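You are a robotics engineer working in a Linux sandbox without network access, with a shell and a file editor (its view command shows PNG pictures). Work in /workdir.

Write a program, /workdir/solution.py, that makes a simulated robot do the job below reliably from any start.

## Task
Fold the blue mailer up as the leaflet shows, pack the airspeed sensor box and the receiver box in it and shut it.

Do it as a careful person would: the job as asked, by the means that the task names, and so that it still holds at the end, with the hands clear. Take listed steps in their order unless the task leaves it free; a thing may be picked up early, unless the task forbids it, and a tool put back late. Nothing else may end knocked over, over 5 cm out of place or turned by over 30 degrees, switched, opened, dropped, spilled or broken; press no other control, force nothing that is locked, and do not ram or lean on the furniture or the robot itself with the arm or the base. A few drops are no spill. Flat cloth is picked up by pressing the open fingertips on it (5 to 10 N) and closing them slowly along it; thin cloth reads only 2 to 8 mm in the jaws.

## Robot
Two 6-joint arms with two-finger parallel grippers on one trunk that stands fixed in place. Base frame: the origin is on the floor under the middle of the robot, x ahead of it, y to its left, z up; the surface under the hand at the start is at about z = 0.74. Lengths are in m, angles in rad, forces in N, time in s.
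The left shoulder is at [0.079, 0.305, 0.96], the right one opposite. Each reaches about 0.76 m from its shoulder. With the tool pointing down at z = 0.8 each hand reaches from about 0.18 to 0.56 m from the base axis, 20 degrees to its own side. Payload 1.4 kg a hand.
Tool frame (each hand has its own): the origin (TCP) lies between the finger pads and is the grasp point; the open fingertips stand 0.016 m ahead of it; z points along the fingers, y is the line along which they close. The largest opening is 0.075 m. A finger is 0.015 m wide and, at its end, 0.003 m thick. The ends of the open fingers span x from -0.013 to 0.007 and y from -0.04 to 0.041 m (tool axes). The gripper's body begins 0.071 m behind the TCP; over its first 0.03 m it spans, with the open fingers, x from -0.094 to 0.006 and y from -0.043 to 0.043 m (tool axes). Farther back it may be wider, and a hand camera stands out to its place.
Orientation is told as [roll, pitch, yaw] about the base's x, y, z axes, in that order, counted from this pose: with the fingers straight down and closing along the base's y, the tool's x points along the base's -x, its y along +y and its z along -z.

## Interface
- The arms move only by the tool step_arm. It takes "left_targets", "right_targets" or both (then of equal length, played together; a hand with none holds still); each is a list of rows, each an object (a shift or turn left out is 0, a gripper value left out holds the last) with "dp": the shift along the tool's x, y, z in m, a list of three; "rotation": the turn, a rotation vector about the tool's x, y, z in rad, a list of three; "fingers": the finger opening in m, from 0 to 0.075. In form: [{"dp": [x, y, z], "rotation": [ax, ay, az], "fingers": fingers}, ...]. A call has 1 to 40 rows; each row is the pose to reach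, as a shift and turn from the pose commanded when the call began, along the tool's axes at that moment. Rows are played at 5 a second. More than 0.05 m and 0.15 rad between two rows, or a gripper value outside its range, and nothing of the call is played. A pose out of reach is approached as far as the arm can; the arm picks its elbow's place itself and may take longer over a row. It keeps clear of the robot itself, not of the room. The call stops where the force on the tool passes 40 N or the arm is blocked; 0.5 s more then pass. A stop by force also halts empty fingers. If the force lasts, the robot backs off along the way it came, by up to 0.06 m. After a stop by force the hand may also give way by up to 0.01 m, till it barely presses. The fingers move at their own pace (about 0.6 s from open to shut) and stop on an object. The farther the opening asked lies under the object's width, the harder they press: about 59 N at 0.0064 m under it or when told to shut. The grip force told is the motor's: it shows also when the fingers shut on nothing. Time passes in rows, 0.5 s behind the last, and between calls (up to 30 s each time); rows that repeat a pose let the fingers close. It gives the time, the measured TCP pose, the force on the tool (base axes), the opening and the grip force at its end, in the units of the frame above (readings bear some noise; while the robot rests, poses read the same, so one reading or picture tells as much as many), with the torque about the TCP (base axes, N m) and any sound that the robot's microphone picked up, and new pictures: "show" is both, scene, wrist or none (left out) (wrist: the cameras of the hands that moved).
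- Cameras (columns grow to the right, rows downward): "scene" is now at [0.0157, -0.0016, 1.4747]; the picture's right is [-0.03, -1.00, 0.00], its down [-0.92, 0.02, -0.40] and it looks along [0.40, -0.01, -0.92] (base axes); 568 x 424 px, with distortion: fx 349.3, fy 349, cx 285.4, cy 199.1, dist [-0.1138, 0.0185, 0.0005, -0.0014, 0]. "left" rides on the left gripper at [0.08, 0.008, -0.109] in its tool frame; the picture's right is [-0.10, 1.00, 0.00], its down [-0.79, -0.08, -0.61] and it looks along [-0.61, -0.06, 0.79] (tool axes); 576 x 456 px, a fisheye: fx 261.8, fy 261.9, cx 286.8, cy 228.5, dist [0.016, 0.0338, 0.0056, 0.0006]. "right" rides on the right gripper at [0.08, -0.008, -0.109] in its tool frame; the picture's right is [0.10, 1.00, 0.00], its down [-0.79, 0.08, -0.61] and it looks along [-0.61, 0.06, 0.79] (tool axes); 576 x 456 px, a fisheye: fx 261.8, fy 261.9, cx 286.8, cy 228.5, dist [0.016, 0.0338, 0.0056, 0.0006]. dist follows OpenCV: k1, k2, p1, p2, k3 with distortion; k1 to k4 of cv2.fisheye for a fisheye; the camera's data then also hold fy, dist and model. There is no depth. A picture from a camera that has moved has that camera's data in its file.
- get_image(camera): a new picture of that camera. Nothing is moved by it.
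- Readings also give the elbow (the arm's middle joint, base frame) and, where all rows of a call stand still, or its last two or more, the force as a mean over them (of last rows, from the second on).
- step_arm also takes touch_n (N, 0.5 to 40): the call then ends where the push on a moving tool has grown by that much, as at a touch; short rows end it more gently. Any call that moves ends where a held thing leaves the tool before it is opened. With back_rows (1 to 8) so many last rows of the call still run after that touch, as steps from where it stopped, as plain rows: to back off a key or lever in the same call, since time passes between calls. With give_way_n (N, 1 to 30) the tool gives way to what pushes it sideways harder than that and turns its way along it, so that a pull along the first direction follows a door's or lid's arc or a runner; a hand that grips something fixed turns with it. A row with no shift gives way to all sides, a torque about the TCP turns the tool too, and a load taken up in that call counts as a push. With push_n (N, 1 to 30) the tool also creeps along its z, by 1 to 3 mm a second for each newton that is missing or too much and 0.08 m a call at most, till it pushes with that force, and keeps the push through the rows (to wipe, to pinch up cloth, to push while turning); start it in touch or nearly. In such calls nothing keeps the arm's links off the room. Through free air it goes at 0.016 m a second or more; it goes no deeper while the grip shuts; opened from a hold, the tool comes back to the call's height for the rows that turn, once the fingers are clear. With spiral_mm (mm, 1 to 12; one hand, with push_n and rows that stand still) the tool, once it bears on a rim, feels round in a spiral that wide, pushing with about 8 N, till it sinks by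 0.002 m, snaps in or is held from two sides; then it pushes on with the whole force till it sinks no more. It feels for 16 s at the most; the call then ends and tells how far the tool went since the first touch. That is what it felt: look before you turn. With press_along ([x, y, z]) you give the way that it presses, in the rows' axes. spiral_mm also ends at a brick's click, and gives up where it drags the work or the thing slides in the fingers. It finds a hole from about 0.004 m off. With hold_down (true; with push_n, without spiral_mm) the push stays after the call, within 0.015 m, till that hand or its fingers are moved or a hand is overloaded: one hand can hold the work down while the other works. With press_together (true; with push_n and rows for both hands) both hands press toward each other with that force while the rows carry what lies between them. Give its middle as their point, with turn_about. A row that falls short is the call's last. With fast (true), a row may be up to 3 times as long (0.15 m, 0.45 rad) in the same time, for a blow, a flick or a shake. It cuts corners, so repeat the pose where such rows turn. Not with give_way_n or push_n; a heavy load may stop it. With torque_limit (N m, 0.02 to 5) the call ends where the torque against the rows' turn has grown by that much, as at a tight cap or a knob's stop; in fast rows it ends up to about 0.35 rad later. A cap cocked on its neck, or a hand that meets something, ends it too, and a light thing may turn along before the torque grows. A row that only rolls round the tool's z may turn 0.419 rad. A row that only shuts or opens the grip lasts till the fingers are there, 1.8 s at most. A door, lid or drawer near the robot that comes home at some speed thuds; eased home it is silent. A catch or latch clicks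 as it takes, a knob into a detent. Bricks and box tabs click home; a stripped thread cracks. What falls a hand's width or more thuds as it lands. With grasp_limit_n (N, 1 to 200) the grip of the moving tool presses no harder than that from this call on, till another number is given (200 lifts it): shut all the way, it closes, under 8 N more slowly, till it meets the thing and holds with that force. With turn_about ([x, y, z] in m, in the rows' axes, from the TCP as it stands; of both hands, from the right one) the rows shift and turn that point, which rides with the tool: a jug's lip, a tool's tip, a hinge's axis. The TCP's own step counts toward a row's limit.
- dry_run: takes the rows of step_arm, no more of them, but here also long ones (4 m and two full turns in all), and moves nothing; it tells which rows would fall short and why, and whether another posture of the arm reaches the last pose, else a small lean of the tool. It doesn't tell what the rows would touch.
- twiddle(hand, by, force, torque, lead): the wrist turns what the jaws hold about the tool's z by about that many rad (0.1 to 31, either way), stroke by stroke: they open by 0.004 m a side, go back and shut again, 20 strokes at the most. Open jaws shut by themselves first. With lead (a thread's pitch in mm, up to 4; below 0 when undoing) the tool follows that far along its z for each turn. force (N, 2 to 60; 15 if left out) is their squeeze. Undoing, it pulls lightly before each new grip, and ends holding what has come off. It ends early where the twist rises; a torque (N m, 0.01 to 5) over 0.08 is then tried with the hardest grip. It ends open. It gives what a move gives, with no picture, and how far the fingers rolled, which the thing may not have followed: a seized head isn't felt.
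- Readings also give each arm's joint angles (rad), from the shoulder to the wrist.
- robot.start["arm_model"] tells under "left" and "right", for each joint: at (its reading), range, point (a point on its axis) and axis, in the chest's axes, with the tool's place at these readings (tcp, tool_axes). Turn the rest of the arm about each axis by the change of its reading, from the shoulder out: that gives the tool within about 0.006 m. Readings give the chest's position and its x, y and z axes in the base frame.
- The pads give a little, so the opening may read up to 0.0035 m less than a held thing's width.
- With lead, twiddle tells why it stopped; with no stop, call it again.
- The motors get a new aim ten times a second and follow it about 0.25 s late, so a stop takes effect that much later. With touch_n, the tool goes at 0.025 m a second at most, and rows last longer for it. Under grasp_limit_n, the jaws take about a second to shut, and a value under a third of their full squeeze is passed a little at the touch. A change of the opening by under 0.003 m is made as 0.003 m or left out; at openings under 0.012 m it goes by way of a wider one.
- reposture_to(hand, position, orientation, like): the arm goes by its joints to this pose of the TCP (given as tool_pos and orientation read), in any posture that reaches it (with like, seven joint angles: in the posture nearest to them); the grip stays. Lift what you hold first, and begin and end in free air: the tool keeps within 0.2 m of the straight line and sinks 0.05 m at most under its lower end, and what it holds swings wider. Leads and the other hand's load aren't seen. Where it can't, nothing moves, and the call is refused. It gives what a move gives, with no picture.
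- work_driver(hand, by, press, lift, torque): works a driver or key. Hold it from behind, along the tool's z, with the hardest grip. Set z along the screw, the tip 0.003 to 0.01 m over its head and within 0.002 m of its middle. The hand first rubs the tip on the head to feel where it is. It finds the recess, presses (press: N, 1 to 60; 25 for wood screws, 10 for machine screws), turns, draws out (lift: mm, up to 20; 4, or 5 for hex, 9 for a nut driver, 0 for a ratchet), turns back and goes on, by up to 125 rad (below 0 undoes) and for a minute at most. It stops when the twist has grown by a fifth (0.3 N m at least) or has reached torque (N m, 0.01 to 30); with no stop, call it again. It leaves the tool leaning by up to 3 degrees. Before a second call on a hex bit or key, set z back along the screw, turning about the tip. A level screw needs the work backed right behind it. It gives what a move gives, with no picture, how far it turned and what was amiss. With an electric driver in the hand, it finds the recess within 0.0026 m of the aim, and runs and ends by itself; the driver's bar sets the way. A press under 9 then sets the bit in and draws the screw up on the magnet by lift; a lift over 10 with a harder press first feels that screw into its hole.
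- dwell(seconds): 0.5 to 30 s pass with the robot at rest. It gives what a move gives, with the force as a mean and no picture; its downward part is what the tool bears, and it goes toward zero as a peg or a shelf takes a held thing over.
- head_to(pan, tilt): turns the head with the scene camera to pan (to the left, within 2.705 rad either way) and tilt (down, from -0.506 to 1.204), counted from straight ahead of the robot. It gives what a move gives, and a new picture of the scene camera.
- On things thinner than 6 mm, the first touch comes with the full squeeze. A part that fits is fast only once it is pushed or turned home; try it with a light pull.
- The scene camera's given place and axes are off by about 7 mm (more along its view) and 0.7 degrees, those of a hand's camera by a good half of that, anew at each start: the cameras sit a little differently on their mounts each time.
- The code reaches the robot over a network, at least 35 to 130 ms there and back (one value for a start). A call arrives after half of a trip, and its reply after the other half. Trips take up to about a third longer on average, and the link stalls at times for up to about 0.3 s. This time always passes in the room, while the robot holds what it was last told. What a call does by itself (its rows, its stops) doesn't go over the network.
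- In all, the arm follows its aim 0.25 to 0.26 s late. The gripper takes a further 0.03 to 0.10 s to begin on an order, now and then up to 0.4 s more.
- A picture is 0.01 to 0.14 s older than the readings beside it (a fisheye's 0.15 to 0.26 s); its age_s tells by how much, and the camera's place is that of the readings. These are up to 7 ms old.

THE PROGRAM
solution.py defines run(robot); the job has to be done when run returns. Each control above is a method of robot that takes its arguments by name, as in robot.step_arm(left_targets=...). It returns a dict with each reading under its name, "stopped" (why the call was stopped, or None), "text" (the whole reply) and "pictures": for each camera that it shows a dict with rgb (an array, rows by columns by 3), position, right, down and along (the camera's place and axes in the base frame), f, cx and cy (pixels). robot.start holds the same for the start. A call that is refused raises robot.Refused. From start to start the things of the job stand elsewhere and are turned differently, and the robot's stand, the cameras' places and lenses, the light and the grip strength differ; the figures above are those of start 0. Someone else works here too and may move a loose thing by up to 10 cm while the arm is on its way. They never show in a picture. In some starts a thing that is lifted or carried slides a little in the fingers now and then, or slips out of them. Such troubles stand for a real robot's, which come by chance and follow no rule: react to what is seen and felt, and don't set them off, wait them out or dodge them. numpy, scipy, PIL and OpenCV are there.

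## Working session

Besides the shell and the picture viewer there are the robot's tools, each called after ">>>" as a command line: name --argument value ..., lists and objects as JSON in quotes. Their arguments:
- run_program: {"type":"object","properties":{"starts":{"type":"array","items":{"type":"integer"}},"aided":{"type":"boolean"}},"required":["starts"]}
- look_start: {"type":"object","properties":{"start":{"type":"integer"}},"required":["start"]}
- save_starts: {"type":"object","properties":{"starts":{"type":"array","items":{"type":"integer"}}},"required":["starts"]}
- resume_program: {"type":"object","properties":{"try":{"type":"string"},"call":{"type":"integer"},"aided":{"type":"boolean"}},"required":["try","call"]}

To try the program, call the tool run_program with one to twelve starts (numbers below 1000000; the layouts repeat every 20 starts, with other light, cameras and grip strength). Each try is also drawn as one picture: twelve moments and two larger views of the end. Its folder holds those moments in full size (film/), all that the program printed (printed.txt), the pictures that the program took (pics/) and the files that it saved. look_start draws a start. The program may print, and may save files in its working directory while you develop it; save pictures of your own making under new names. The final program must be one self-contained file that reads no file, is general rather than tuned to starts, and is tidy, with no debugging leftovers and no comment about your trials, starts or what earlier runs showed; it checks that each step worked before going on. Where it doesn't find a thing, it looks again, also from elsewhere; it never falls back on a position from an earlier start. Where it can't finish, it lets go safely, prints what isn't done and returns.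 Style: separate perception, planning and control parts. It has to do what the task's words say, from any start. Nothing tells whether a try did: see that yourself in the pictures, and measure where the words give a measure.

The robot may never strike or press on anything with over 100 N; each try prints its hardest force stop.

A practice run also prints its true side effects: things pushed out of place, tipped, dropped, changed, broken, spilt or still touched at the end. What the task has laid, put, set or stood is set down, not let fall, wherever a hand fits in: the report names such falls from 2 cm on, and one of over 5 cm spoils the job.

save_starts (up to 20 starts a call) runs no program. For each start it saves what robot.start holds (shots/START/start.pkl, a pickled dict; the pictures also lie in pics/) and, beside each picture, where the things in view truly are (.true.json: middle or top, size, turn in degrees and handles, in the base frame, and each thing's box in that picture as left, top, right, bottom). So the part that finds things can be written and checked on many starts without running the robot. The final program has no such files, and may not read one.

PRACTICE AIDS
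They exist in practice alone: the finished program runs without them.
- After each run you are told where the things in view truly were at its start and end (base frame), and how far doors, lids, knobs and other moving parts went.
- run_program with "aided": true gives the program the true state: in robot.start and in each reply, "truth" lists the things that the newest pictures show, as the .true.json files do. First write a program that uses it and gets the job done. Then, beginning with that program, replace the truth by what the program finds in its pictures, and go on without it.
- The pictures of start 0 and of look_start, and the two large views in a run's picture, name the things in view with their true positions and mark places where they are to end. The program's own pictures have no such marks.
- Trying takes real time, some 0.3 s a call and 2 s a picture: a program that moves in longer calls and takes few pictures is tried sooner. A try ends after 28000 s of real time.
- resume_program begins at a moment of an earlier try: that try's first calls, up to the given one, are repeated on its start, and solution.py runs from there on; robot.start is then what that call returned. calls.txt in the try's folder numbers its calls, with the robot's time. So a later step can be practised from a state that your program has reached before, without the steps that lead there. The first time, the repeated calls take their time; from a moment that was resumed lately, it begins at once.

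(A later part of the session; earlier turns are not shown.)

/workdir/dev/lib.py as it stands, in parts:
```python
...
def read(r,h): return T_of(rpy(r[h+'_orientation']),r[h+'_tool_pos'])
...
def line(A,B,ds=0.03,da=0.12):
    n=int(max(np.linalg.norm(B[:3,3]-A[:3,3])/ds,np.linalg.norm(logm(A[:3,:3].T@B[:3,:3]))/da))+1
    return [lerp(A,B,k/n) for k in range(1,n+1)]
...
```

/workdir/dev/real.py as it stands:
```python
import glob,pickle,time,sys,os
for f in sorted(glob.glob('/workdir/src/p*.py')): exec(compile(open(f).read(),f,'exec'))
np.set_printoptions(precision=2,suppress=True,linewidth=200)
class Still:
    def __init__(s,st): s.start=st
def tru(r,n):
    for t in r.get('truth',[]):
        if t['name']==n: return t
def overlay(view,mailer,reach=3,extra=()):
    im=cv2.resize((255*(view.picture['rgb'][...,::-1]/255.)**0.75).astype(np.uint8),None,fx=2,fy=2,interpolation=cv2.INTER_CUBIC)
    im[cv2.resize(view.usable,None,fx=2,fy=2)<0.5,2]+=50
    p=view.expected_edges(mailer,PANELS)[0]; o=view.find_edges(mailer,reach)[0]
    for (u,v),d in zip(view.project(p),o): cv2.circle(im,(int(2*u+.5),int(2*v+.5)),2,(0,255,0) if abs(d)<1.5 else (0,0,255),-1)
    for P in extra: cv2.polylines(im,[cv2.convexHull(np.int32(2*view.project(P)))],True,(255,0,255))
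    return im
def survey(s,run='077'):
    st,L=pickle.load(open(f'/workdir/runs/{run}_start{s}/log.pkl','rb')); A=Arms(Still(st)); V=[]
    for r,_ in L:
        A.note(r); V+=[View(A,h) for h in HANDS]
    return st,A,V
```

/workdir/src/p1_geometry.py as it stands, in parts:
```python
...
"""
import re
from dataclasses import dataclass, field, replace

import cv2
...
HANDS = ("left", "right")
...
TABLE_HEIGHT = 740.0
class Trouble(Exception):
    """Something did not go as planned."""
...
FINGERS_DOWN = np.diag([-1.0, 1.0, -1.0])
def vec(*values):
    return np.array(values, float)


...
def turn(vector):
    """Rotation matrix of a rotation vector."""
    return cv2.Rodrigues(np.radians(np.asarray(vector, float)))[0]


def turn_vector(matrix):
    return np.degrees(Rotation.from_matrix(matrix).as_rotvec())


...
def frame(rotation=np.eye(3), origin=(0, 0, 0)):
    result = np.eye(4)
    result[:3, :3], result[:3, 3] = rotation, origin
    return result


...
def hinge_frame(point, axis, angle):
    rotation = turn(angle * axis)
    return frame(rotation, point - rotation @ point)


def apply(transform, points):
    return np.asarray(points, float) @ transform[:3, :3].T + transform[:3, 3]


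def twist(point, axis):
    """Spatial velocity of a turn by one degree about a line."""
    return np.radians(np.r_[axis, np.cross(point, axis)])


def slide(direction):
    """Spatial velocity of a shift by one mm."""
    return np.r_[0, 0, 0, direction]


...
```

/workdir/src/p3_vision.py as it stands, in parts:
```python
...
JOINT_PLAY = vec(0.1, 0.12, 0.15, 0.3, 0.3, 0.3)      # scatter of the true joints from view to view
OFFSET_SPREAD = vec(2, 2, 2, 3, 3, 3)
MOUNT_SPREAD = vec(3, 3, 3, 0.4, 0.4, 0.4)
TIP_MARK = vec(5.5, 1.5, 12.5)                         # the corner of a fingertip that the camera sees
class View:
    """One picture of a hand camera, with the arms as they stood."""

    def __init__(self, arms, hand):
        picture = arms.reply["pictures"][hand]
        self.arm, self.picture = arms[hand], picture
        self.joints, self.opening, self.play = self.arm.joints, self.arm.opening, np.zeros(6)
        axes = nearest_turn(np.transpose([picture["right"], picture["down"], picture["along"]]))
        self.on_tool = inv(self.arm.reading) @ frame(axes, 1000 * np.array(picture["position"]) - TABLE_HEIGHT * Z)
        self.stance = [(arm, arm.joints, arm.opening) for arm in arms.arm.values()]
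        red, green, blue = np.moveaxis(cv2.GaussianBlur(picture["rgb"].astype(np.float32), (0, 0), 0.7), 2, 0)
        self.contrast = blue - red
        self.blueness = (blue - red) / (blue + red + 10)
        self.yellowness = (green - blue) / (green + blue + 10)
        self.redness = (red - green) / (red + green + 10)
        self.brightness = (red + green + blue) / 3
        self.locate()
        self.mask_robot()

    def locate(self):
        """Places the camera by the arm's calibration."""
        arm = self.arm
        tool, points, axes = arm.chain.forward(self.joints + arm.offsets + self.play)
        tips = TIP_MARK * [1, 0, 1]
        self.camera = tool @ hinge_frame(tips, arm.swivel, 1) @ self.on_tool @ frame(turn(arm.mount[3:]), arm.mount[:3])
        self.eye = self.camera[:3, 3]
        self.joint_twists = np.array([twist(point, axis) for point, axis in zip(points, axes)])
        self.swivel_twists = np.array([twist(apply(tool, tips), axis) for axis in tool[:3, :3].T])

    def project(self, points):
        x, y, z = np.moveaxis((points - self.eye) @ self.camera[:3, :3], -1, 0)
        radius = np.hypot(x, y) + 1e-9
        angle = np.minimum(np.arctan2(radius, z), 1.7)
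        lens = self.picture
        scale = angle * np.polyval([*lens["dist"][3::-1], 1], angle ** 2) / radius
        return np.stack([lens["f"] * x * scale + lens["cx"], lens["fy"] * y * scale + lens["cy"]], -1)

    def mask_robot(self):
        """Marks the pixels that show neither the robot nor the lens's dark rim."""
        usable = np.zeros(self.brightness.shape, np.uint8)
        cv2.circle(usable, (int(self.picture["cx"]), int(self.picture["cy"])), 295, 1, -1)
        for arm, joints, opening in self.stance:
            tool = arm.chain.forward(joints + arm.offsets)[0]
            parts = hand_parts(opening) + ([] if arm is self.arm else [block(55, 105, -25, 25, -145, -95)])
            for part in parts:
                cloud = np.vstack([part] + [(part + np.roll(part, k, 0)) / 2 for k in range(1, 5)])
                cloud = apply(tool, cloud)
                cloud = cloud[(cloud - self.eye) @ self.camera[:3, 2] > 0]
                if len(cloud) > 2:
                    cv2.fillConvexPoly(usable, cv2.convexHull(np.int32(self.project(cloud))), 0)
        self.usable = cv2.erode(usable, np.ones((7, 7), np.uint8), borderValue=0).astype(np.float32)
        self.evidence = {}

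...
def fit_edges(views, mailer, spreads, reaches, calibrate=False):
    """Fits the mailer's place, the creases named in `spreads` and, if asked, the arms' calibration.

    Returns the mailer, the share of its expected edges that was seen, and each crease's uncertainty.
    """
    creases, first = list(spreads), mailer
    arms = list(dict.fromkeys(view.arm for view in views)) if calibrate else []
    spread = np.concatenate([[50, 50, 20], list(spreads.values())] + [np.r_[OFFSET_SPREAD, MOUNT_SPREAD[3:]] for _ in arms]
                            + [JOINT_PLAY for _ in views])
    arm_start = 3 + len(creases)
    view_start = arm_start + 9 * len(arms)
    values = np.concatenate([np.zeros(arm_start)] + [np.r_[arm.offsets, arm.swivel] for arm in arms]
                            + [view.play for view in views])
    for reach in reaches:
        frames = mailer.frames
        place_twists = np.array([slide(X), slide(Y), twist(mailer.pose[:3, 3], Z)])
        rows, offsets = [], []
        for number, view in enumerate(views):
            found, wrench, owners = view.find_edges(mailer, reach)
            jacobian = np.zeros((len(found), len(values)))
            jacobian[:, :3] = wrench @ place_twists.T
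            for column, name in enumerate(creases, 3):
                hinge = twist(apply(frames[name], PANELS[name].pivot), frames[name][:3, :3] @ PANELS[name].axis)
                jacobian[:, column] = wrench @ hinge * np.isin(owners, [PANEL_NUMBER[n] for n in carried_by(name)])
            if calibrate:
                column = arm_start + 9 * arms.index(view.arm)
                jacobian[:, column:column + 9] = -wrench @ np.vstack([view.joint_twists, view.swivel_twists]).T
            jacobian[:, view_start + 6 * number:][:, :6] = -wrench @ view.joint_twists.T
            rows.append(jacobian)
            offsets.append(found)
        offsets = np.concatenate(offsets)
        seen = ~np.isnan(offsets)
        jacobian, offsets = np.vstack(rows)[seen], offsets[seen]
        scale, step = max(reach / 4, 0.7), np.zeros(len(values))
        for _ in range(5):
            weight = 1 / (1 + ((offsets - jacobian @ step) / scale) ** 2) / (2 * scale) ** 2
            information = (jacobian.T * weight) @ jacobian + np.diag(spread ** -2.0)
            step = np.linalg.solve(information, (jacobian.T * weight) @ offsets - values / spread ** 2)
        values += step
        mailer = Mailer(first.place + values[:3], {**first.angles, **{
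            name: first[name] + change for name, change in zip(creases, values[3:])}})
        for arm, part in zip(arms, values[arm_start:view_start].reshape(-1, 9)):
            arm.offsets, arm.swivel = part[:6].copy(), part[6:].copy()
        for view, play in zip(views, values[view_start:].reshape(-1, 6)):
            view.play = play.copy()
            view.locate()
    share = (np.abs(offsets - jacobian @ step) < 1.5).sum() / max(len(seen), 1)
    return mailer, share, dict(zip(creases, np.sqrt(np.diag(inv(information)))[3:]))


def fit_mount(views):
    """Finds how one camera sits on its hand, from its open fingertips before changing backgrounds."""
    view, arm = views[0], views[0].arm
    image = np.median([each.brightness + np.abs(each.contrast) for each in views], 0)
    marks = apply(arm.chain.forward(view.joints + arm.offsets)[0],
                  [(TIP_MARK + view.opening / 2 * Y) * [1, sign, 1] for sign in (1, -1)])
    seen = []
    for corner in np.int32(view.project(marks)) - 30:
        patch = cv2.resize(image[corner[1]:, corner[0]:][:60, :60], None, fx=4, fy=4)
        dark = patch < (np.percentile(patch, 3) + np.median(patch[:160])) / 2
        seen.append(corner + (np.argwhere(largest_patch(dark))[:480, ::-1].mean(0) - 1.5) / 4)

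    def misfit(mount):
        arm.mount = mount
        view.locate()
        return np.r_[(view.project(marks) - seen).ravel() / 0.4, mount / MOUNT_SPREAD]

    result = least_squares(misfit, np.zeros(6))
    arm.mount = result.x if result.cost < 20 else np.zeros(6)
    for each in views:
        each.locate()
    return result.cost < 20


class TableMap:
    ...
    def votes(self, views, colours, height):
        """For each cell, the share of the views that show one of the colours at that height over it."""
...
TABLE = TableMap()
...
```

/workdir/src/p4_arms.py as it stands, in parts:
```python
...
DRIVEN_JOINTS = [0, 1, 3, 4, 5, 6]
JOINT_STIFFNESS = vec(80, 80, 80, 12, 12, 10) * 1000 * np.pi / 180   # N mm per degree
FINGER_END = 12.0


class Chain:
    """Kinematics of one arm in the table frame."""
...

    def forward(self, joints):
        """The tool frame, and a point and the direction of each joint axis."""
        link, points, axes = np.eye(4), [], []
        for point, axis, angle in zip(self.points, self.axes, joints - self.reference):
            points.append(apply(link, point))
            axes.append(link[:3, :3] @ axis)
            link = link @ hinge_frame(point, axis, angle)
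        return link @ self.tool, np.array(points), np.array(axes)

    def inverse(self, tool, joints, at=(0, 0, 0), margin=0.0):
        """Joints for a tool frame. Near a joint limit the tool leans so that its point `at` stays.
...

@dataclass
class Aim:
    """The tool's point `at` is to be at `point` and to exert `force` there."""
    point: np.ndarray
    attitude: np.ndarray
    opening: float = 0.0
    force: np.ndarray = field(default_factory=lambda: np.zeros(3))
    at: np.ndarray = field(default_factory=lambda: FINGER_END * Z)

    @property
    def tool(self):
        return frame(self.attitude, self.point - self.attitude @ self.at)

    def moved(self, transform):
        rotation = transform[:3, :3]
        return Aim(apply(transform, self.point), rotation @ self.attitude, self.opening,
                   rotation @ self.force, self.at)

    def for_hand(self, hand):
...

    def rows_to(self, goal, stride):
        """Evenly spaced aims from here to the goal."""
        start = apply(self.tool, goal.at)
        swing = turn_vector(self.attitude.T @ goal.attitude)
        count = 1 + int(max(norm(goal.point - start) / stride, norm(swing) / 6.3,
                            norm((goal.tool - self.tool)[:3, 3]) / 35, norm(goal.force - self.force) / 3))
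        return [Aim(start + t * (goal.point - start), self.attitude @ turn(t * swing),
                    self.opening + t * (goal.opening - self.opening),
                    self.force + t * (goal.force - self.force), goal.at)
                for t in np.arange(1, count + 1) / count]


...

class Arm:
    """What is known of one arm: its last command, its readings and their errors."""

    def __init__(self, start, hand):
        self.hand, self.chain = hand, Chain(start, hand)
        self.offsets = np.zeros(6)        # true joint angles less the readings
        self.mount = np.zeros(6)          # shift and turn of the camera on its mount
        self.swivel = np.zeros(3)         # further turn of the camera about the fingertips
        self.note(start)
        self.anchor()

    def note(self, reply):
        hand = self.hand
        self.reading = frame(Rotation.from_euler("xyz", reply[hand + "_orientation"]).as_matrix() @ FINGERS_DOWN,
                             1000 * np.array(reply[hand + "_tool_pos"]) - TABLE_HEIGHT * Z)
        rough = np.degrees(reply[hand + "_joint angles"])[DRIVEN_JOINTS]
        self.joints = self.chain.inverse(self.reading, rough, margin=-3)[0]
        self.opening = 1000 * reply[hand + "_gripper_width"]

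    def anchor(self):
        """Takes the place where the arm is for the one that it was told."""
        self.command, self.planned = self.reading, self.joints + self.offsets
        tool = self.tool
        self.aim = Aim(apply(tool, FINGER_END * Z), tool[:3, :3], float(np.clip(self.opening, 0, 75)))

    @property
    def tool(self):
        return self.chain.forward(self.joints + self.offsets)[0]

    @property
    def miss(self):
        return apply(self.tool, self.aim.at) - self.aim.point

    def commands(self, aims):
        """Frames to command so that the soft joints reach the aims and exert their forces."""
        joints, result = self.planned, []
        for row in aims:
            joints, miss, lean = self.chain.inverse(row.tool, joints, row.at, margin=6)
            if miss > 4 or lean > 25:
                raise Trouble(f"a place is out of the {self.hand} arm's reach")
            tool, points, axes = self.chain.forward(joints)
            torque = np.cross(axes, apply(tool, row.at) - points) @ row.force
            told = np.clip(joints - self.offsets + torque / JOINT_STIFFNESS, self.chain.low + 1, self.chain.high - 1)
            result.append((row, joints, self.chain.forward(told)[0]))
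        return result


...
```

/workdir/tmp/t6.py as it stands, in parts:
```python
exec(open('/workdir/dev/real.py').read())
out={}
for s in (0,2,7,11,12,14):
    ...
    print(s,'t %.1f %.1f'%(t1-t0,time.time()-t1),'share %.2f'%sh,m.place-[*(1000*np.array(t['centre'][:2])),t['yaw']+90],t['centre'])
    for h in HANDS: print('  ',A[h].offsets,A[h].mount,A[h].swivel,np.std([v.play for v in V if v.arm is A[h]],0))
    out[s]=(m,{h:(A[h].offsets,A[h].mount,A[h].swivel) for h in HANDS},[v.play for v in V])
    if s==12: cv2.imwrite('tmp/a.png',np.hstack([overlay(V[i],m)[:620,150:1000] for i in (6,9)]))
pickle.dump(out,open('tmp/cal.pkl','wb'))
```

```bash
cd /workdir; cat > tmp/t10.py <<'E'
exec(open('/workdir/dev/real.py').read())
data=pickle.load(open('tmp/cams.pkl','rb'))
from itertools import product
models={'off':'o','off+base':'ob','off+tool':'ot','off+tool+rot':'otr','tool+rot':'tr','tool+rot+base+brot':'trbB','off+base+tool':'obt','all':'obtrB','off+base+grav':'obg','off+base+scale':'obs','off+scale':'os'}
SL=dict(o=slice(0,6),b=slice(6,9),t=slice(9,12),r=slice(12,15),B=slice(15,18),g=slice(18,21),s=slice(21,27))
for name,keys in models.items():
  costs=[]
  for s,(st,true,out,c) in data.items():
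    for h in HANDS:
        ch=Chain(st,h); O=[o for o in out if o[0]==h]; mask=np.zeros(27,bool)
        for k in keys: mask[SL[k]]=1
        M=frame(turn(c[h][1][3:]),c[h][1][:3]); qm=np.mean([o[1] for o in O],0)
        def res(x):
            p=np.zeros(27); p[mask]=x; R=[]
            for _,q,on,cam,*_ in O:
                T,P,Ax=ch.forward(q); g=np.zeros(6); g[1:4]=p[18:21]*np.cross(Ax,apply(T,(0,0,-100))-P)[1:4,2]/200
                C=frame(turn(p[15:18]),p[6:9])@ch.forward(q+p[:6]+g+p[21:]*(q-qm)/30)[0]@frame(turn(p[12:15]),p[9:12])@on@M; D=true@cam
                tip=apply(inv(on),(0,0,12))
                R.append(np.r_[apply(C,tip)-apply(D,tip),turn_vector(C[:3,:3]@D[:3,:3].T)*4])
            return np.array(R)
        r=least_squares(lambda p:np.r_[res(p).ravel(),p/20],np.zeros(mask.sum())); R=res(r.x); costs.append(round(r.cost))
        if name in('off+base','off+tool'): print(s,h[0],r.x,R.std(0))
  print(name,costs,sum(costs))
E
python tmp/t10.py
```

```text
off [108, 407, 41, 46, 65, 39, 166, 60, 123, 600, 57, 42] 1754
0 l [ -0.34  -0.06  -0.19  -2.62  -1.49  -1.98 -12.08   1.73   3.72] [0.75 0.98 1.32 0.46 0.55 0.6 ]
0 r [-0.28 -0.99  0.82  6.44  0.51  0.48 25.21  0.63 -9.03] [1.12 1.47 0.95 0.87 1.13 0.54]
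2 l [ 0.16 -0.56 -0.01  0.53  1.08  4.39 -0.22  0.8  -1.21] [0.57 1.78 1.57 0.67 0.83 0.91]
2 r [-0.47 -0.85  0.53  1.14 -0.56 -0.03  4.    1.19 -2.68] [0.93 1.18 1.5  0.86 0.95 0.67]
7 l [-0.55 -0.91  0.64  0.68  0.91 -2.76  2.32 -7.69 -3.12] [0.7  1.15 1.03 0.84 0.93 0.64]
7 r [ 0.08 -0.83  0.66 -2.06 -0.25  4.73 -6.09 -3.06 -1.55] [0.48 0.94 0.53 0.79 0.74 0.45]
11 l [-0.97 -0.63  0.13  4.8  -1.77 -8.52 15.21 -4.73 -4.55] [0.94 0.8  0.96 0.7  0.42 0.66]
11 r [ 0.36 -0.66  0.6   1.91  1.82  6.37  7.27 -0.1  -1.82] [0.58 1.71 1.05 0.65 0.83 0.75]
12 l [ 1.22 -0.85  0.84  2.12  2.84 -1.01 12.76 -3.53 -2.76] [0.61 0.77 1.32 1.15 0.52 0.61]
12 r [ -0.66  -0.41   0.55  -7.23   0.36   1.09 -32.59   2.45   4.43] [0.67 1.48 1.63 1.02 0.84 0.86]
14 l [ 0.1  -0.55  0.06  1.64  1.69 -3.79  2.65 -6.11 -1.91] [0.91 1.07 1.57 1.04 0.5  0.68]
14 r [-0.49 -0.39 -0.16  1.75 -1.05 -1.77  4.07  1.19 -4.47] [0.64 1.06 1.01 0.67 1.12 0.56]
off+base [21, 35, 40, 33, 25, 14, 19, 31, 24, 41, 32, 23] 338
0 l [ 0.26 -1.7   2.06 -3.29 -1.29 -1.49  1.39  0.03 -5.94] [1.22 2.07 2.31 0.32 0.8  0.57]
0 r [-1.95  3.18 -4.03  7.33  0.27 -1.05 -2.47  2.99  8.77] [2.89 3.91 4.37 1.25 2.12 0.8 ]
2 l [-0.04 -0.3   0.14  0.21  1.06  4.17  0.41 -1.21 -0.8 ] [0.7  1.44 1.59 0.67 0.94 0.99]
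2 r [-0.56 -0.05 -0.16  1.03 -0.58 -0.11 -0.19  0.2   1.6 ] [0.98 1.32 1.89 0.87 0.99 0.67]
7 l [ 0.14 -0.24 -0.25  0.68  1.04 -2.13  0.52 -1.44  4.14] [1.14 1.55 1.   1.27 0.71 0.7 ]
7 r [-0.02 -1.55  2.38 -2.9  -0.23  4.58  0.18  0.16 -2.3 ] [1.4  0.76 1.43 0.78 0.8  0.44]
11 l [-1.35  1.99 -3.47  5.7  -1.89 -8.8  -0.18 -1.09  6.71] [2.23 2.55 2.7  0.79 0.57 0.77]
11 r [-0.23  0.72 -0.86  2.09  1.71  5.82 -0.16  2.    1.13] [1.01 1.87 1.48 0.77 0.97 1.  ]
12 l [ 0.76  1.1  -2.03  2.99  2.7  -1.4  -0.91 -1.45  5.53] [1.77 2.01 2.24 1.23 0.68 0.73]
12 r [  1.69  -4.5    6.69  -9.58   1.26   3.03   2.79   0.39 -11.83] [3.63 4.93 5.48 1.89 1.97 1.28]
14 l [ 0.66  0.35 -1.05  1.65  1.79 -3.26  1.15 -1.35  1.98] [1.37 1.51 1.67 1.07 0.5  0.68]
14 r [-0.7   0.55 -0.89  1.58 -1.1  -1.97  0.45  0.63  2.86] [0.93 1.43 1.03 0.62 1.24 0.53]
off+tool [68, 284, 38, 43, 40, 33, 113, 50, 82, 448, 47, 32] 1278
off+tool+rot [65, 265, 38, 42, 34, 26, 103, 43, 66, 381, 36, 28] 1127
tool+rot [453, 1999, 88, 87, 76, 169, 687, 316, 409, 1857, 159, 104] 6404
tool+rot+base+brot [168, 681, 31, 67, 28, 60, 412, 89, 143, 726, 58, 76] 2539
off+base+tool [19, 28, 36, 32, 24, 13, 17, 24, 22, 34, 27, 23] 299
all [15, 15, 27, 20, 9, 6, 13, 16, 12, 11, 12, 13] 169
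off+base+grav [20, 27, 38, 33, 20, 12, 17, 29, 22, 39, 30, 19] 306
off+base+scale [20, 31, 37, 31, 20, 13, 15, 28, 21, 39, 28, 20] 303
off+scale [55, 184, 38, 38, 55, 23, 64, 38, 58, 296, 47, 34] 930
```

```bash
cd /workdir; python - <<'E'
s=open('tmp/t10.py').read()
s=s.replace("models={","models={'off+base':'ob','obr':'obr','obB':'obB','obtr':'obtr','obrB':'obrB'}; m2={")
s=s.replace("if name in('off+base','off+tool'): print(s,h[0],r.x,R.std(0))","""
        if name=='off+base':
            q0=Arm(st,h).joints; f=lambda q:(ch.forward(q+r.x[:6])[0]-ch.forward(q)[0])[:3,3]+r.x[6:]
            print(s,h[0],f(q0),f(qm),f(O[0][1]),f(O[7][1])); keep.append((h,ch,r.x))
        if name in('obrB',): print(s,h[0],r.x,R.std(0))""")
s=s.replace("from itertools import product","keep=[]")
s+="""
def rr(q): return np.array([(ch.forward(q+x[:6])[0]-ch.forward(q)[0])[:3,3]+x[6:] for h,ch,x in keep])
r=least_squares(lambda q:rr(q).ravel(),[10,10,100,50,90,0]); print(r.x,rr(r.x).std(0),rr(r.x).mean(0),keep[0][1].forward(r.x)[0])
"""
open('tmp/t11.py','w').write(s)
E
python tmp/t11.py
```

```text
0 l [0.16 3.68 2.76] [-0.49 -1.75  7.38] [-1.92 -3.16  7.12] [-3.02 -5.14  7.6 ]
0 r [ 4.32 23.85 -3.54] [-2.73 -9.08 -9.05] [ -2.76 -12.02 -10.79] [  1.63 -18.31 -12.04]
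2 l [-2.34  0.38  1.39] [-2.24  0.13  1.84] [-1.39  0.39  1.32] [ 0.09 -0.17  2.14]
2 r [-3.02  2.48  0.84] [-1.74 -1.59 -0.25] [-2.45 -1.93 -1.63] [-0.69 -3.6  -1.39]
7 l [-5.65 -5.58 -0.91] [ 0.32  0.82 -2.53] [-1.01  1.35 -3.09] [ 1.13  2.62 -0.97]
7 r [-1.74  4.45 -0.93] [-2.54  2.48  2.76] [-1.25  3.47  1.32] [-1.7   4.82  2.8 ]
11 l [-3.83 -6.1   1.05] [ 0.2   5.93 -3.58] [-3.93  8.34 -4.4 ] [-0.37 13.29 -5.95]
11 r [-3.25  1.89  0.91] [-3.86 -1.13 -1.66] [-1.27 -2.25 -2.65] [ 0.37 -3.48 -1.96]
12 l [ 0.48 -4.8   0.58] [ 0.88  0.91 -5.17] [ 1.42  3.83 -5.17] [ 2.71  4.48 -2.54]
12 r [-4.01  4.56  0.57] [-5.22  4.63  9.51] [-4.81  8.25  9.64] [-7.55 12.95 13.95]
14 l [-5.27 -5.07  2.98] [-0.74  1.74 -2.07] [-2.38  3.37 -1.62] [-0.26  3.86  0.26]
14 r [-1.43 -4.22 -0.36] [-0.54 -1.32 -1.7 ] [-2.3  -1.9  -2.46] [-0.44 -3.25 -3.31]
off+base [21, 35, 40, 33, 25, 14, 19, 31, 24, 41, 32, 23] 338
obr [20, 25, 37, 31, 20, 9, 18, 22, 19, 28, 25, 19] 273
obB [17, 22, 28, 25, 15, 10, 15, 21, 18, 21, 21, 18] 231
obtr [18, 25, 36, 29, 20, 9, 17, 21, 18, 25, 20, 18] 256
0 l [ 1.84 -0.   -0.28 -2.66 -1.91 -1.85 -0.37  2.38  0.77 -0.02  0.04 -0.11  0.47 -0.18  2.13] [0.69 0.87 1.11 0.42 0.57 0.61]
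0 r [ -4.64  -0.02   0.52   6.42   0.23   1.99   4.46  -8.85 -13.05  -0.38  -0.15  -1.23  -0.58  -0.85   4.52] [0.78 1.06 0.61 0.39 0.78 0.53]
2 l [ 0.04  0.31 -0.32  0.48  0.47  5.15  1.2   5.24 -6.09 -0.    0.13  0.36  0.56 -0.93 -0.24] [0.5  1.5  1.19 0.69 0.71 0.73]
2 r [-1.27 -0.34  0.42  1.19 -1.01 -0.98  1.32 -3.68 -7.17 -0.26 -0.21  1.41 -0.71 -0.69  1.05] [0.9  0.93 1.19 0.67 0.26 0.64]
7 l [-1.67  0.68  0.2   0.92  0.45 -2.64  0.14 -2.7  -6.71 -0.09 -0.34 -0.27  0.28 -1.42 -1.42] [0.59 0.82 0.68 0.33 0.55 0.44]
7 r [ 1.1  -0.39  0.58 -2.16 -0.26  5.44  0.29 -3.61 -3.58 -0.41  0.02 -0.51 -0.31 -0.47 -0.98] [0.37 0.65 0.5  0.26 0.3  0.49]
11 l [-4.14  0.47 -0.09  4.79 -1.93 -8.67  1.49 -0.27 -6.54 -0.03  0.14 -0.34 -0.06 -1.07 -3.26] [0.93 0.75 0.85 0.4  0.44 0.53]
11 r [-1.01  0.07  0.26  1.86  1.16  7.58  1.72 -5.28 -6.05  0.26  0.23 -0.98 -0.4  -0.74  1.4 ] [0.33 1.3  0.91 0.57 0.46 0.34]
12 l [-1.45  0.08  0.64  1.97  2.54 -0.68  1.24  1.32 -6.1   0.1   0.34  0.07  0.18 -1.02 -2.72] [0.51 0.8  1.09 0.57 0.52 0.42]
12 r [ 5.02 -0.11  0.22 -7.02 -0.46  1.99 -2.05  0.7  -0.19  0.18 -0.43 -0.47 -0.91 -0.29 -5.5 ] [0.84 0.65 0.84 0.53 0.33 0.71]
14 l [-0.62  0.02 -0.25  1.84  0.85 -4.05  0.27 -0.35 -6.23 -0.38 -0.19 -0.63  0.62 -0.58 -0.93] [0.78 0.93 0.97 0.68 0.35 0.52]
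14 r [-1.55  0.7  -0.39  1.85 -1.12 -1.72  1.06 -1.84 -6.47 -0.23 -0.28  0.21 -0.17 -0.99  1.27] [0.64 0.84 0.93 0.42 0.62 0.5 ]
obrB [17, 16, 27, 20, 11, 6, 14, 17, 14, 14, 17, 14] 187
[  0.24  52.91 134.46  -6.1   75.15   0.87] [1.68 0.9  1.13] [-0.45  0.31  0.93] [[  -1.     -0.02   -0.02  269.51]
 [  -0.01    0.97   -0.26  255.86]
 [   0.03   -0.26   -0.97 -105.21]
 [   0.      0.      0.      1.  ]]
```

```bash
cd /workdir; cat > tmp/t12.py <<'E'
exec(open('/workdir/dev/real.py').read())
data=pickle.load(open('tmp/cams.pkl','rb'))
arms=[]
for s,(st,true,out,c) in data.items():
    L=pickle.load(open(f'/workdir/runs/077_start{s}/log.pkl','rb'))[1]
    for h in HANDS:
        ch=Chain(st,h); O=[o for o in out if o[0]==h]; M=frame(turn(c[h][1][3:]),c[h][1][:3])
        lag=[l[1][h][0]-l[1][h][1] for l in L]; qs=[Arm(st,h).joints]+[o[1] for o in O]
        def res(p):
            R=[]
            for _,q,on,cam,*_ in O:
                C=frame(origin=p[6:9])@ch.forward(q+p[:6])[0]@on@M@frame(turn(p[9:12])); D=true@cam
                tip=apply(inv(on),(0,0,12)); R.append(np.r_[apply(C,tip)-apply(D,tip),turn_vector(C[:3,:3]@D[:3,:3].T)*4])
            return np.array(R)
        r=least_squares(lambda p:np.r_[res(p).ravel(),p/([20]*9+[.4]*3)],np.zeros(12)); R=res(r.x)
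        J=[];G=[]
        for _,q,*_ in O:
            T,P,Ax=ch.forward(q+r.x[:6]); J.append(np.vstack([np.radians(np.cross(Ax,apply(T,(0,0,12))-P)).T,4*Ax.T])); G.append(np.cross(Ax,apply(T,(0,0,-80))-P)[:,2]/200*[0,1,1,1,1,1])
        arms.append(dict(R=R,J=np.array(J),jac=r.jac,lag=np.array(lag),G=np.array(G),dirn=np.tanh(np.diff(qs,axis=0)/1),h=h,q=np.array(qs[1:])))
print(np.mean([a['R']*([1,1,1,1,1,1] if a['h']=='left' else [1,-1,1,-1,1,-1]) for a in arms],0))
def test(keys):
    A=[];b=[]
    for a in arms:
        F=np.hstack([(a['J']*a[k][:,None,:]).reshape(60,6) for k in keys]); F=np.vstack([F,np.zeros((12,F.shape[1]))]); Q=np.linalg.qr(a['jac'])[0]
        A.append(F-Q@(Q.T@F)); b.append(np.r_[a['R'].ravel(),np.zeros(12)])
    A=np.vstack(A); b=np.concatenate(b); H=A.T@A+np.eye(A.shape[1])*.1; x=-np.linalg.solve(H,A.T@b); print(keys,(b@b/2).round(),(((A@x+b)**2).sum()/2).round(),x,np.sqrt(np.diag(inv(H))))
for k in (['lag'],['G'],['dirn'],['q'],['lag','G'],['dirn','G']): test(k)
print(np.mean([np.abs(a['lag']) for a in arms],(0,1)),np.mean([a['lag'] for a in arms],(0,1)),np.mean([a['lag']*a['dirn'] for a in arms],(0,1)))
E
python tmp/t12.py
```

```text
[[ 0.79  0.92  0.15 -0.37  0.78 -0.47]
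 [ 0.51  1.56 -1.11 -0.46  0.23  0.37]
 [-0.69 -0.68 -0.01 -0.11  0.1  -0.92]
 [-0.53 -0.84  0.29 -0.63 -0.47  0.31]
 [-0.08  0.12  0.56 -0.56  0.1   0.39]
 [ 0.46 -0.02 -0.16 -0.07 -0.23  0.61]
 [-0.14 -0.95  0.34  0.6  -0.34  0.31]
 [ 0.67 -1.31  1.83 -0.22  0.06  0.01]
 [-0.28  0.09 -0.73 -0.05  0.93 -0.55]
 [-0.71  1.12 -1.16  0.61  0.67  0.26]]
['lag'] 275.0 264.0 [-0.29  0.03 -0.04 -0.1   0.07 -0.13] [0.08 0.06 0.06 0.07 0.1  0.09]
['G'] 275.0 255.0 [-0.   -0.33  0.32 -0.71  0.12 -0.06] [3.16 0.08 0.09 0.13 0.18 0.33]
['dirn'] 275.0 229.0 [-0.08 -0.14 -0.09 -0.04  0.   -0.03] [0.02 0.02 0.02 0.02 0.02 0.02]
['q'] 275.0 254.0 [-0.    0.   -0.   -0.01  0.   -0.  ] [0. 0. 0. 0. 0. 0.]
['lag', 'G'] 275.0 245.0 [-0.28  0.02 -0.05 -0.05  0.04 -0.16 -0.   -0.27  0.28 -0.76  0.09  0.21] [0.08 0.07 0.06 0.07 0.1  0.09 3.16 0.09 0.09 0.14 0.19 0.34]
['dirn', 'G'] 275.0 210.0 [-0.08 -0.17 -0.07 -0.04 -0.   -0.06 -0.   -0.5   0.15 -0.4   0.08  0.55] [0.02 0.02 0.02 0.02 0.03 0.03 3.16 0.11 0.1  0.17 0.19 0.38]
[0.16 0.3  0.29 0.28 0.2  0.2 ] [-0.01  0.09 -0.09  0.01 -0.07 -0.01] [0.1  0.2  0.22 0.1  0.16 0.14]
```

```bash
cd /workdir
python - <<'E'
p='src/p4_arms.py'; s=open(p).read()
a=s.index('class Arm:')
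s=s[:a]+'''class Arm:
    """What is known of one arm: its last command, its readings and their errors."""

    def __init__(self, start, hand):
        self.hand, self.read_chain = hand, Chain(start, hand)
        self.mount = np.zeros(6)          # shift and turn of the camera on its mount
        self.calibrate(np.zeros(12))
        self.note(start)
        self.anchor()

    def calibrate(self, errors):
        """Errors: of the six joint readings, of the arm's place and of the camera's turn about the fingertips."""
        self.errors = errors.copy()
        self.chain = self.read_chain.corrected(errors[:6], errors[6:9])

    def note(self, reply):
        hand = self.hand
        self.reading = frame(Rotation.from_euler("xyz", reply[hand + "_orientation"]).as_matrix() @ FINGERS_DOWN,
                             1000 * np.array(reply[hand + "_tool_pos"]) - TABLE_HEIGHT * Z)
        rough = np.degrees(reply[hand + "_joint angles"])[DRIVEN_JOINTS]
        self.joints = self.read_chain.inverse(self.reading, rough, margin=-3)[0]
        self.opening = 1000 * reply[hand + "_gripper_width"]

    def anchor(self):
        """Takes the place where the arm is for the one that it was told."""
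        tool = self.tool
        here = Aim(apply(tool, FINGER_END * Z), tool[:3, :3], float(np.clip(self.opening, 0, 75)))
        self.last = Row(here, self.joints, np.zeros(6), self.reading)

    @property
    def tool(self):
        return self.chain.forward(self.joints)[0]

    @property
    def aim(self):
        return self.last.aim

    @property
    def miss(self):
        return apply(self.tool, self.aim.at) - self.aim.point

    def reaches(self, goal, lean=3):
        _, miss, leaning = self.chain.inverse(goal.tool, READY_JOINTS, goal.at, margin=6)
        return miss < 2 and leaning < lean

    def plan(self, aims, stride):
        """Rows that take the soft joints through the aims, against their friction and the forces."""
        rows = [self.last]
        for goal in aims:
            for step in rows[-1].aim.steps_to(goal, stride):
                joints, miss, lean = self.chain.inverse(step.tool, rows[-1].joints, step.at, margin=6)
                if miss > 5 or lean > 25:
                    raise Trouble(f"a place is out of the {self.hand} arm's reach")
                tool, points, axes = self.chain.forward(joints)
                torque = np.cross(axes, apply(tool, step.at) - points) @ step.force
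                heading = np.clip(rows[-1].heading + 2 * (joints - rows[-1].joints), -1, 1)
                told = joints + torque / JOINT_STIFFNESS + heading * JOINT_LAG
                told = np.clip(told, self.chain.low + 1, self.chain.high - 1)
                rows += rows[-1].split_to(Row(step, joints, heading, self.read_chain.forward(told)[0]))
        return rows[1:]


class Arms:
    """Plays aims, given in the table frame, on both arms."""

    def __init__(self, robot):
        self.robot = robot
        self.arm = {hand: Arm(robot.start, hand) for hand in HANDS}
        self.clicks = 0

    def __getitem__(self, hand):
        return self.arm[hand]

    def call(self, control, **options):
        try:
            reply = getattr(self.robot, control)(**options)
        except self.robot.Refused as refusal:
            raise Trouble(f"refused: {refusal}") from refusal
        if control != "get_image":
            for arm in self.arm.values():
                arm.note(reply)
        self.clicks += sum(line.count("click") for line in reply["text"].splitlines() if "heard" in line)
        return reply

    def picture(self, hand):
        return self.call("get_image", camera=hand)["pictures"][hand]

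    def wait(self, seconds):
        self.call("dwell", seconds=seconds)

    def play(self, paths, stride=30, rest=1, holding=False, **options):
        """Moves each named hand through its aims and rests for some rows.

        Unless the hand is `holding` something, it goes on when a thing leaves its fingers.
        """
        plans = {hand: self[hand].plan(aims, stride) for hand, aims in paths.items()}
        count = max(map(len, plans.values())) + rest
        plans = {hand: plan + plan[-1:] * (count - len(plan)) for hand, plan in plans.items()}
        while count:
            reply = self.send({hand: plan[:40] for hand, plan in plans.items()}, **options)
            done, stop = min(count, 40), reply["stopped"]
            if stop:
                for hand in plans:
                    self[hand].anchor()
                if holding or "held thing" not in stop:
                    raise Trouble(stop)
                done = min(int(re.search(r"row (\\d+)", stop).group(1)), done) - 1
                ways = {hand: self[hand].last.split_to(plan[done]) for hand, plan in plans.items()}
                longest = max(map(len, ways.values()))
                plans = {hand: way + way[-1:] * (longest - len(way)) + plans[hand][done + 1:]
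                         for hand, way in ways.items()}
            else:
                plans = {hand: plan[done:] for hand, plan in plans.items()}
            count = max(map(len, plans.values()))

    def send(self, plans, **options):
        for hand, plan in plans.items():
            origin = inv(self[hand].last.command)
            steps = [(origin @ row.command, row.aim.opening) for row in plan]
            options[hand + "_targets"] = [
                dict(dp=(step[:3, 3] / 1000).tolist(), rotation=np.radians(turn_vector(step[:3, :3])).tolist(),
                     fingers=float(np.clip(opening, 0, 75)) / 1000) for step, opening in steps]
        reply = self.call("step_arm", show="none", **options)
        for hand, plan in plans.items():
            self[hand].last = plan[-1]
        return reply

    def resync(self, hand):
        """Tells the arm its last command outright; rows are relative and lose it at a stop."""
        command = self[hand].last.command
        self.call("reposture_to", hand=hand, position=((command[:3, 3] + TABLE_HEIGHT * Z) / 1000).tolist(),
                  orientation=Rotation.from_matrix(command[:3, :3] @ FINGERS_DOWN).as_euler("xyz").tolist(),
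                  like=np.insert(np.radians(self[hand].last.joints), 2, 0).tolist())

'''
s=s.replace('''class Arm:''','''@dataclass
class Row:
    """An aim, the joints for it and the way they last turned, and the frame to command."""
    aim: Aim
    joints: np.ndarray
    heading: np.ndarray
    command: np.ndarray

    def split_to(self, row):
        """The next row, with more before it if it is too far for one."""
        step = inv(self.command) @ row.command
        shift, swing = step[:3, 3], turn_vector(step[:3, :3])
        count = 1 + int(max(norm(shift) / 48, norm(swing) / 8.4))
        return [replace(row, command=self.command @ frame(turn(t * swing), t * shift))
                for t in np.arange(1, count + 1) / count]


class Arm:''')
s=s.replace('def rows_to','def steps_to')
s=s.replace('''FINGER_END = 12.0
''','''JOINT_LAG = vec(0.12, 0.25, 0.25, 0.2, 0.18, 0.16)                   # by which friction holds a joint back
READY_JOINTS = vec(15, 25, 100, 35, 80, 0)
ZEROED_JOINTS = vec(0, 53, 134, -6, 75, 1)                           # where the tool's read position is best
FINGER_END = 12.0
''')
s=s.replace('''    def forward(self, joints):''','''    def corrected(self, offsets, shift):
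        """The chain that gives the true tool frame from joint readings with these offsets."""
        drift = self.forward(ZEROED_JOINTS + offsets)[0] - self.forward(ZEROED_JOINTS)[0]
        move, chain = frame(origin=shift - drift[:3, 3]), copy(self)
        chain.reference, chain.points, chain.tool = self.reference - offsets, apply(move, self.points), move @ self.tool
        return chain

    def forward(self, joints):''')
open(p,'w').write(s)

p='src/p1_geometry.py'; s=open(p).read()
s=s.replace("import re\n","import re\nfrom copy import copy\n"); open(p,'w').write(s)

p='src/p3_vision.py'; s=open(p).read()
s=s.replace("OFFSET_SPREAD = vec(2, 2, 2, 3, 3, 3)","ERROR_SPREAD = vec(0.7, 0.7, 0.7, 3.5, 3.5, 3.5, 3, 3, 3, 0.4, 0.4, 0.4)")
s=s.replace('''    def __init__(self, arms, hand):
        picture = arms.reply["pictures"][hand]
''','''    def __init__(self, arms, hand, picture):
''')
a=s.index('        tool, points, axes = arm.chain.forward(self.joints + arm.offsets + self.play)'); b=s.index('    def project(')
s=s[:a]+'''        tool, points, axes = arm.chain.forward(self.joints + self.play)
        tips = TIP_MARK * [1, 0, 1]
        self.camera = tool @ hinge_frame(tips, arm.errors[9:], 1) @ self.on_tool @ frame(turn(arm.mount[3:]), arm.mount[:3])
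        self.eye = self.camera[:3, 3]
        self.joint_twists = np.array([twist(point, axis) for point, axis in zip(points, axes)])
        zeroed, points, axes = arm.chain.forward(ZEROED_JOINTS)
        drifts = [slide(np.radians(np.cross(axis, zeroed[:3, 3] - point))) for point, axis in zip(points, axes)]
        self.error_twists = np.vstack([self.joint_twists - drifts, [slide(axis) for axis in (X, Y, Z)],
                                       [twist(apply(tool, tips), axis) for axis in tool[:3, :3].T]])

'''+s[b:]
s=s.replace("arm.chain.forward(joints + arm.offsets)[0]","arm.chain.forward(joints)[0]").replace("view.joints + arm.offsets","view.joints")
s=s.replace("[np.r_[OFFSET_SPREAD, MOUNT_SPREAD[3:]] for _ in arms]","[ERROR_SPREAD for _ in arms]").replace("9 * len(arms)","12 * len(arms)").replace("np.r_[arm.offsets, arm.swivel]","arm.errors").replace("9 * arms.index","12 * arms.index").replace("column:column + 9","column:column + 12").replace("np.vstack([view.joint_twists, view.swivel_twists]).T","view.error_twists.T").replace("reshape(-1, 9)","reshape(-1, 12)").replace("arm.offsets, arm.swivel = part[:6].copy(), part[6:].copy()","arm.calibrate(part)")
open(p,'w').write(s)
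s=open('dev/real.py').read().replace("A.note(r); V+=[View(A,h) for h in HANDS]","[A[h].note(r) for h in HANDS]; V+=[View(A,h,r['pictures'][h]) for h in HANDS]"); open('dev/real.py','w').write(s)
s=open('tmp/t6.py').read().replace("A[h].offsets,A[h].mount,A[h].swivel","A[h].errors,A[h].mount").replace("print('  ',A[h].errors,A[h].mount,","print('  ',A[h].errors,")
s=s.replace("    if s==12:","""    ims.append(np.dstack([TABLE.votes(V,['blue'],0)+TABLE.votes(V,['white'],19),TABLE.votes(V,['yellow'],18)+TABLE.votes(V,['white'],19),TABLE.votes(V,['brown'],0)])[::-1,::-1])
    if 0:""").replace("out={}","out={};ims=[]")+"\ncv2.imwrite('tmp/a.png',cv2.resize(255*np.vstack([np.hstack(ims[:3]),np.hstack(ims[3:])]).clip(0,1),None,fx=2.2,fy=2.2))"
open('tmp/t6.py','w').write(s)
E
python tmp/t6.py
```

```text
0 t 0.2 1.6 share 0.94 [1.16 0.98 0.2 ] [0.315, -0.169, 0.741]
   [-0.45 -0.13 -0.15 -2.65 -1.46 -1.8   0.83  0.79  1.99 -0.01 -0.04  0.07] [0.05 0.03 0.04 0.09 0.15 0.09]
   [-0.05 -0.7   0.65  6.36  0.63  0.86 -0.83 -0.79  0.57 -0.16 -0.11 -0.37] [0.04 0.06 0.06 0.18 0.18 0.11]
2 t 0.3 1.6 share 0.90 [-0.54 -0.45  0.22] [0.246, 0.1, 0.741]
   [ 0.01 -0.48  0.06  0.42  1.02  4.57 -0.05 -0.09  0.95  0.04 -0.04  0.19] [0.05 0.09 0.08 0.1  0.13 0.13]
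   [-0.02 -0.32  0.24  0.9  -0.4   0.23  0.05  0.09  0.68 -0.18 -0.09 -0.07] [0.06 0.03 0.05 0.1  0.13 0.12]
7 t 0.1 1.8 share 0.90 [-0.56 -0.74 -0.19] [0.422, 0.048, 0.741]
   [-0.13 -0.58  0.27  0.88  0.76 -2.4   0.17 -0.74 -1.48 -0.26 -0.26  0.21] [0.05 0.07 0.05 0.08 0.19 0.1 ]
   [-0.04 -0.6   0.46 -2.13 -0.04  4.91 -0.17  0.74  0.47 -0.27  0.05 -0.13] [0.05 0.02 0.03 0.09 0.11 0.07]
11 t 0.1 1.6 share 0.93 [ 0.07 -0.51 -0.24] [0.281, -0.11, 0.741]
   [-0.55 -0.73  0.19  4.66 -1.7  -8.16  1.43 -0.26  1.36  0.08  0.09  0.12] [0.05 0.03 0.05 0.1  0.15 0.08]
   [ 0.15 -0.6   0.43  1.93  1.63  6.62 -1.43  0.26  1.26  0.22  0.13 -0.23] [0.04 0.07 0.06 0.1  0.12 0.09]
12 t 0.1 1.5 share 0.91 [1.92 0.69 0.75] [0.314, -0.046, 0.741]
   [ 0.39 -0.82  0.56  2.17  2.83 -0.92 -0.46  1.09 -0.84  0.03  0.31  0.12] [0.06 0.03 0.04 0.08 0.15 0.09]
   [ 0.17 -0.27  0.33 -7.11  0.    1.47  0.46 -1.09  0.87  0.47 -0.15 -0.36] [0.06 0.08 0.06 0.16 0.12 0.12]
14 t 0.1 1.5 share 0.91 [ 0.37 -0.97  0.01] [0.28, 0.036, 0.741]
   [ 0.15 -0.39 -0.09  1.84  1.4  -3.63 -0.87  0.26 -0.82 -0.39 -0.22  0.17] [0.05 0.07 0.07 0.08 0.1  0.1 ]
   [-0.27 -0.2  -0.11  1.7  -0.91 -1.45  0.87 -0.26 -0.64 -0.11 -0.26 -0.23] [0.07 0.04 0.04 0.06 0.14 0.1 ][ WARN:0@13.456] global loadsave.cpp:1063 imwrite_ Unsupported depth image for selected encoder is fallbacked to CV_8U.
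```

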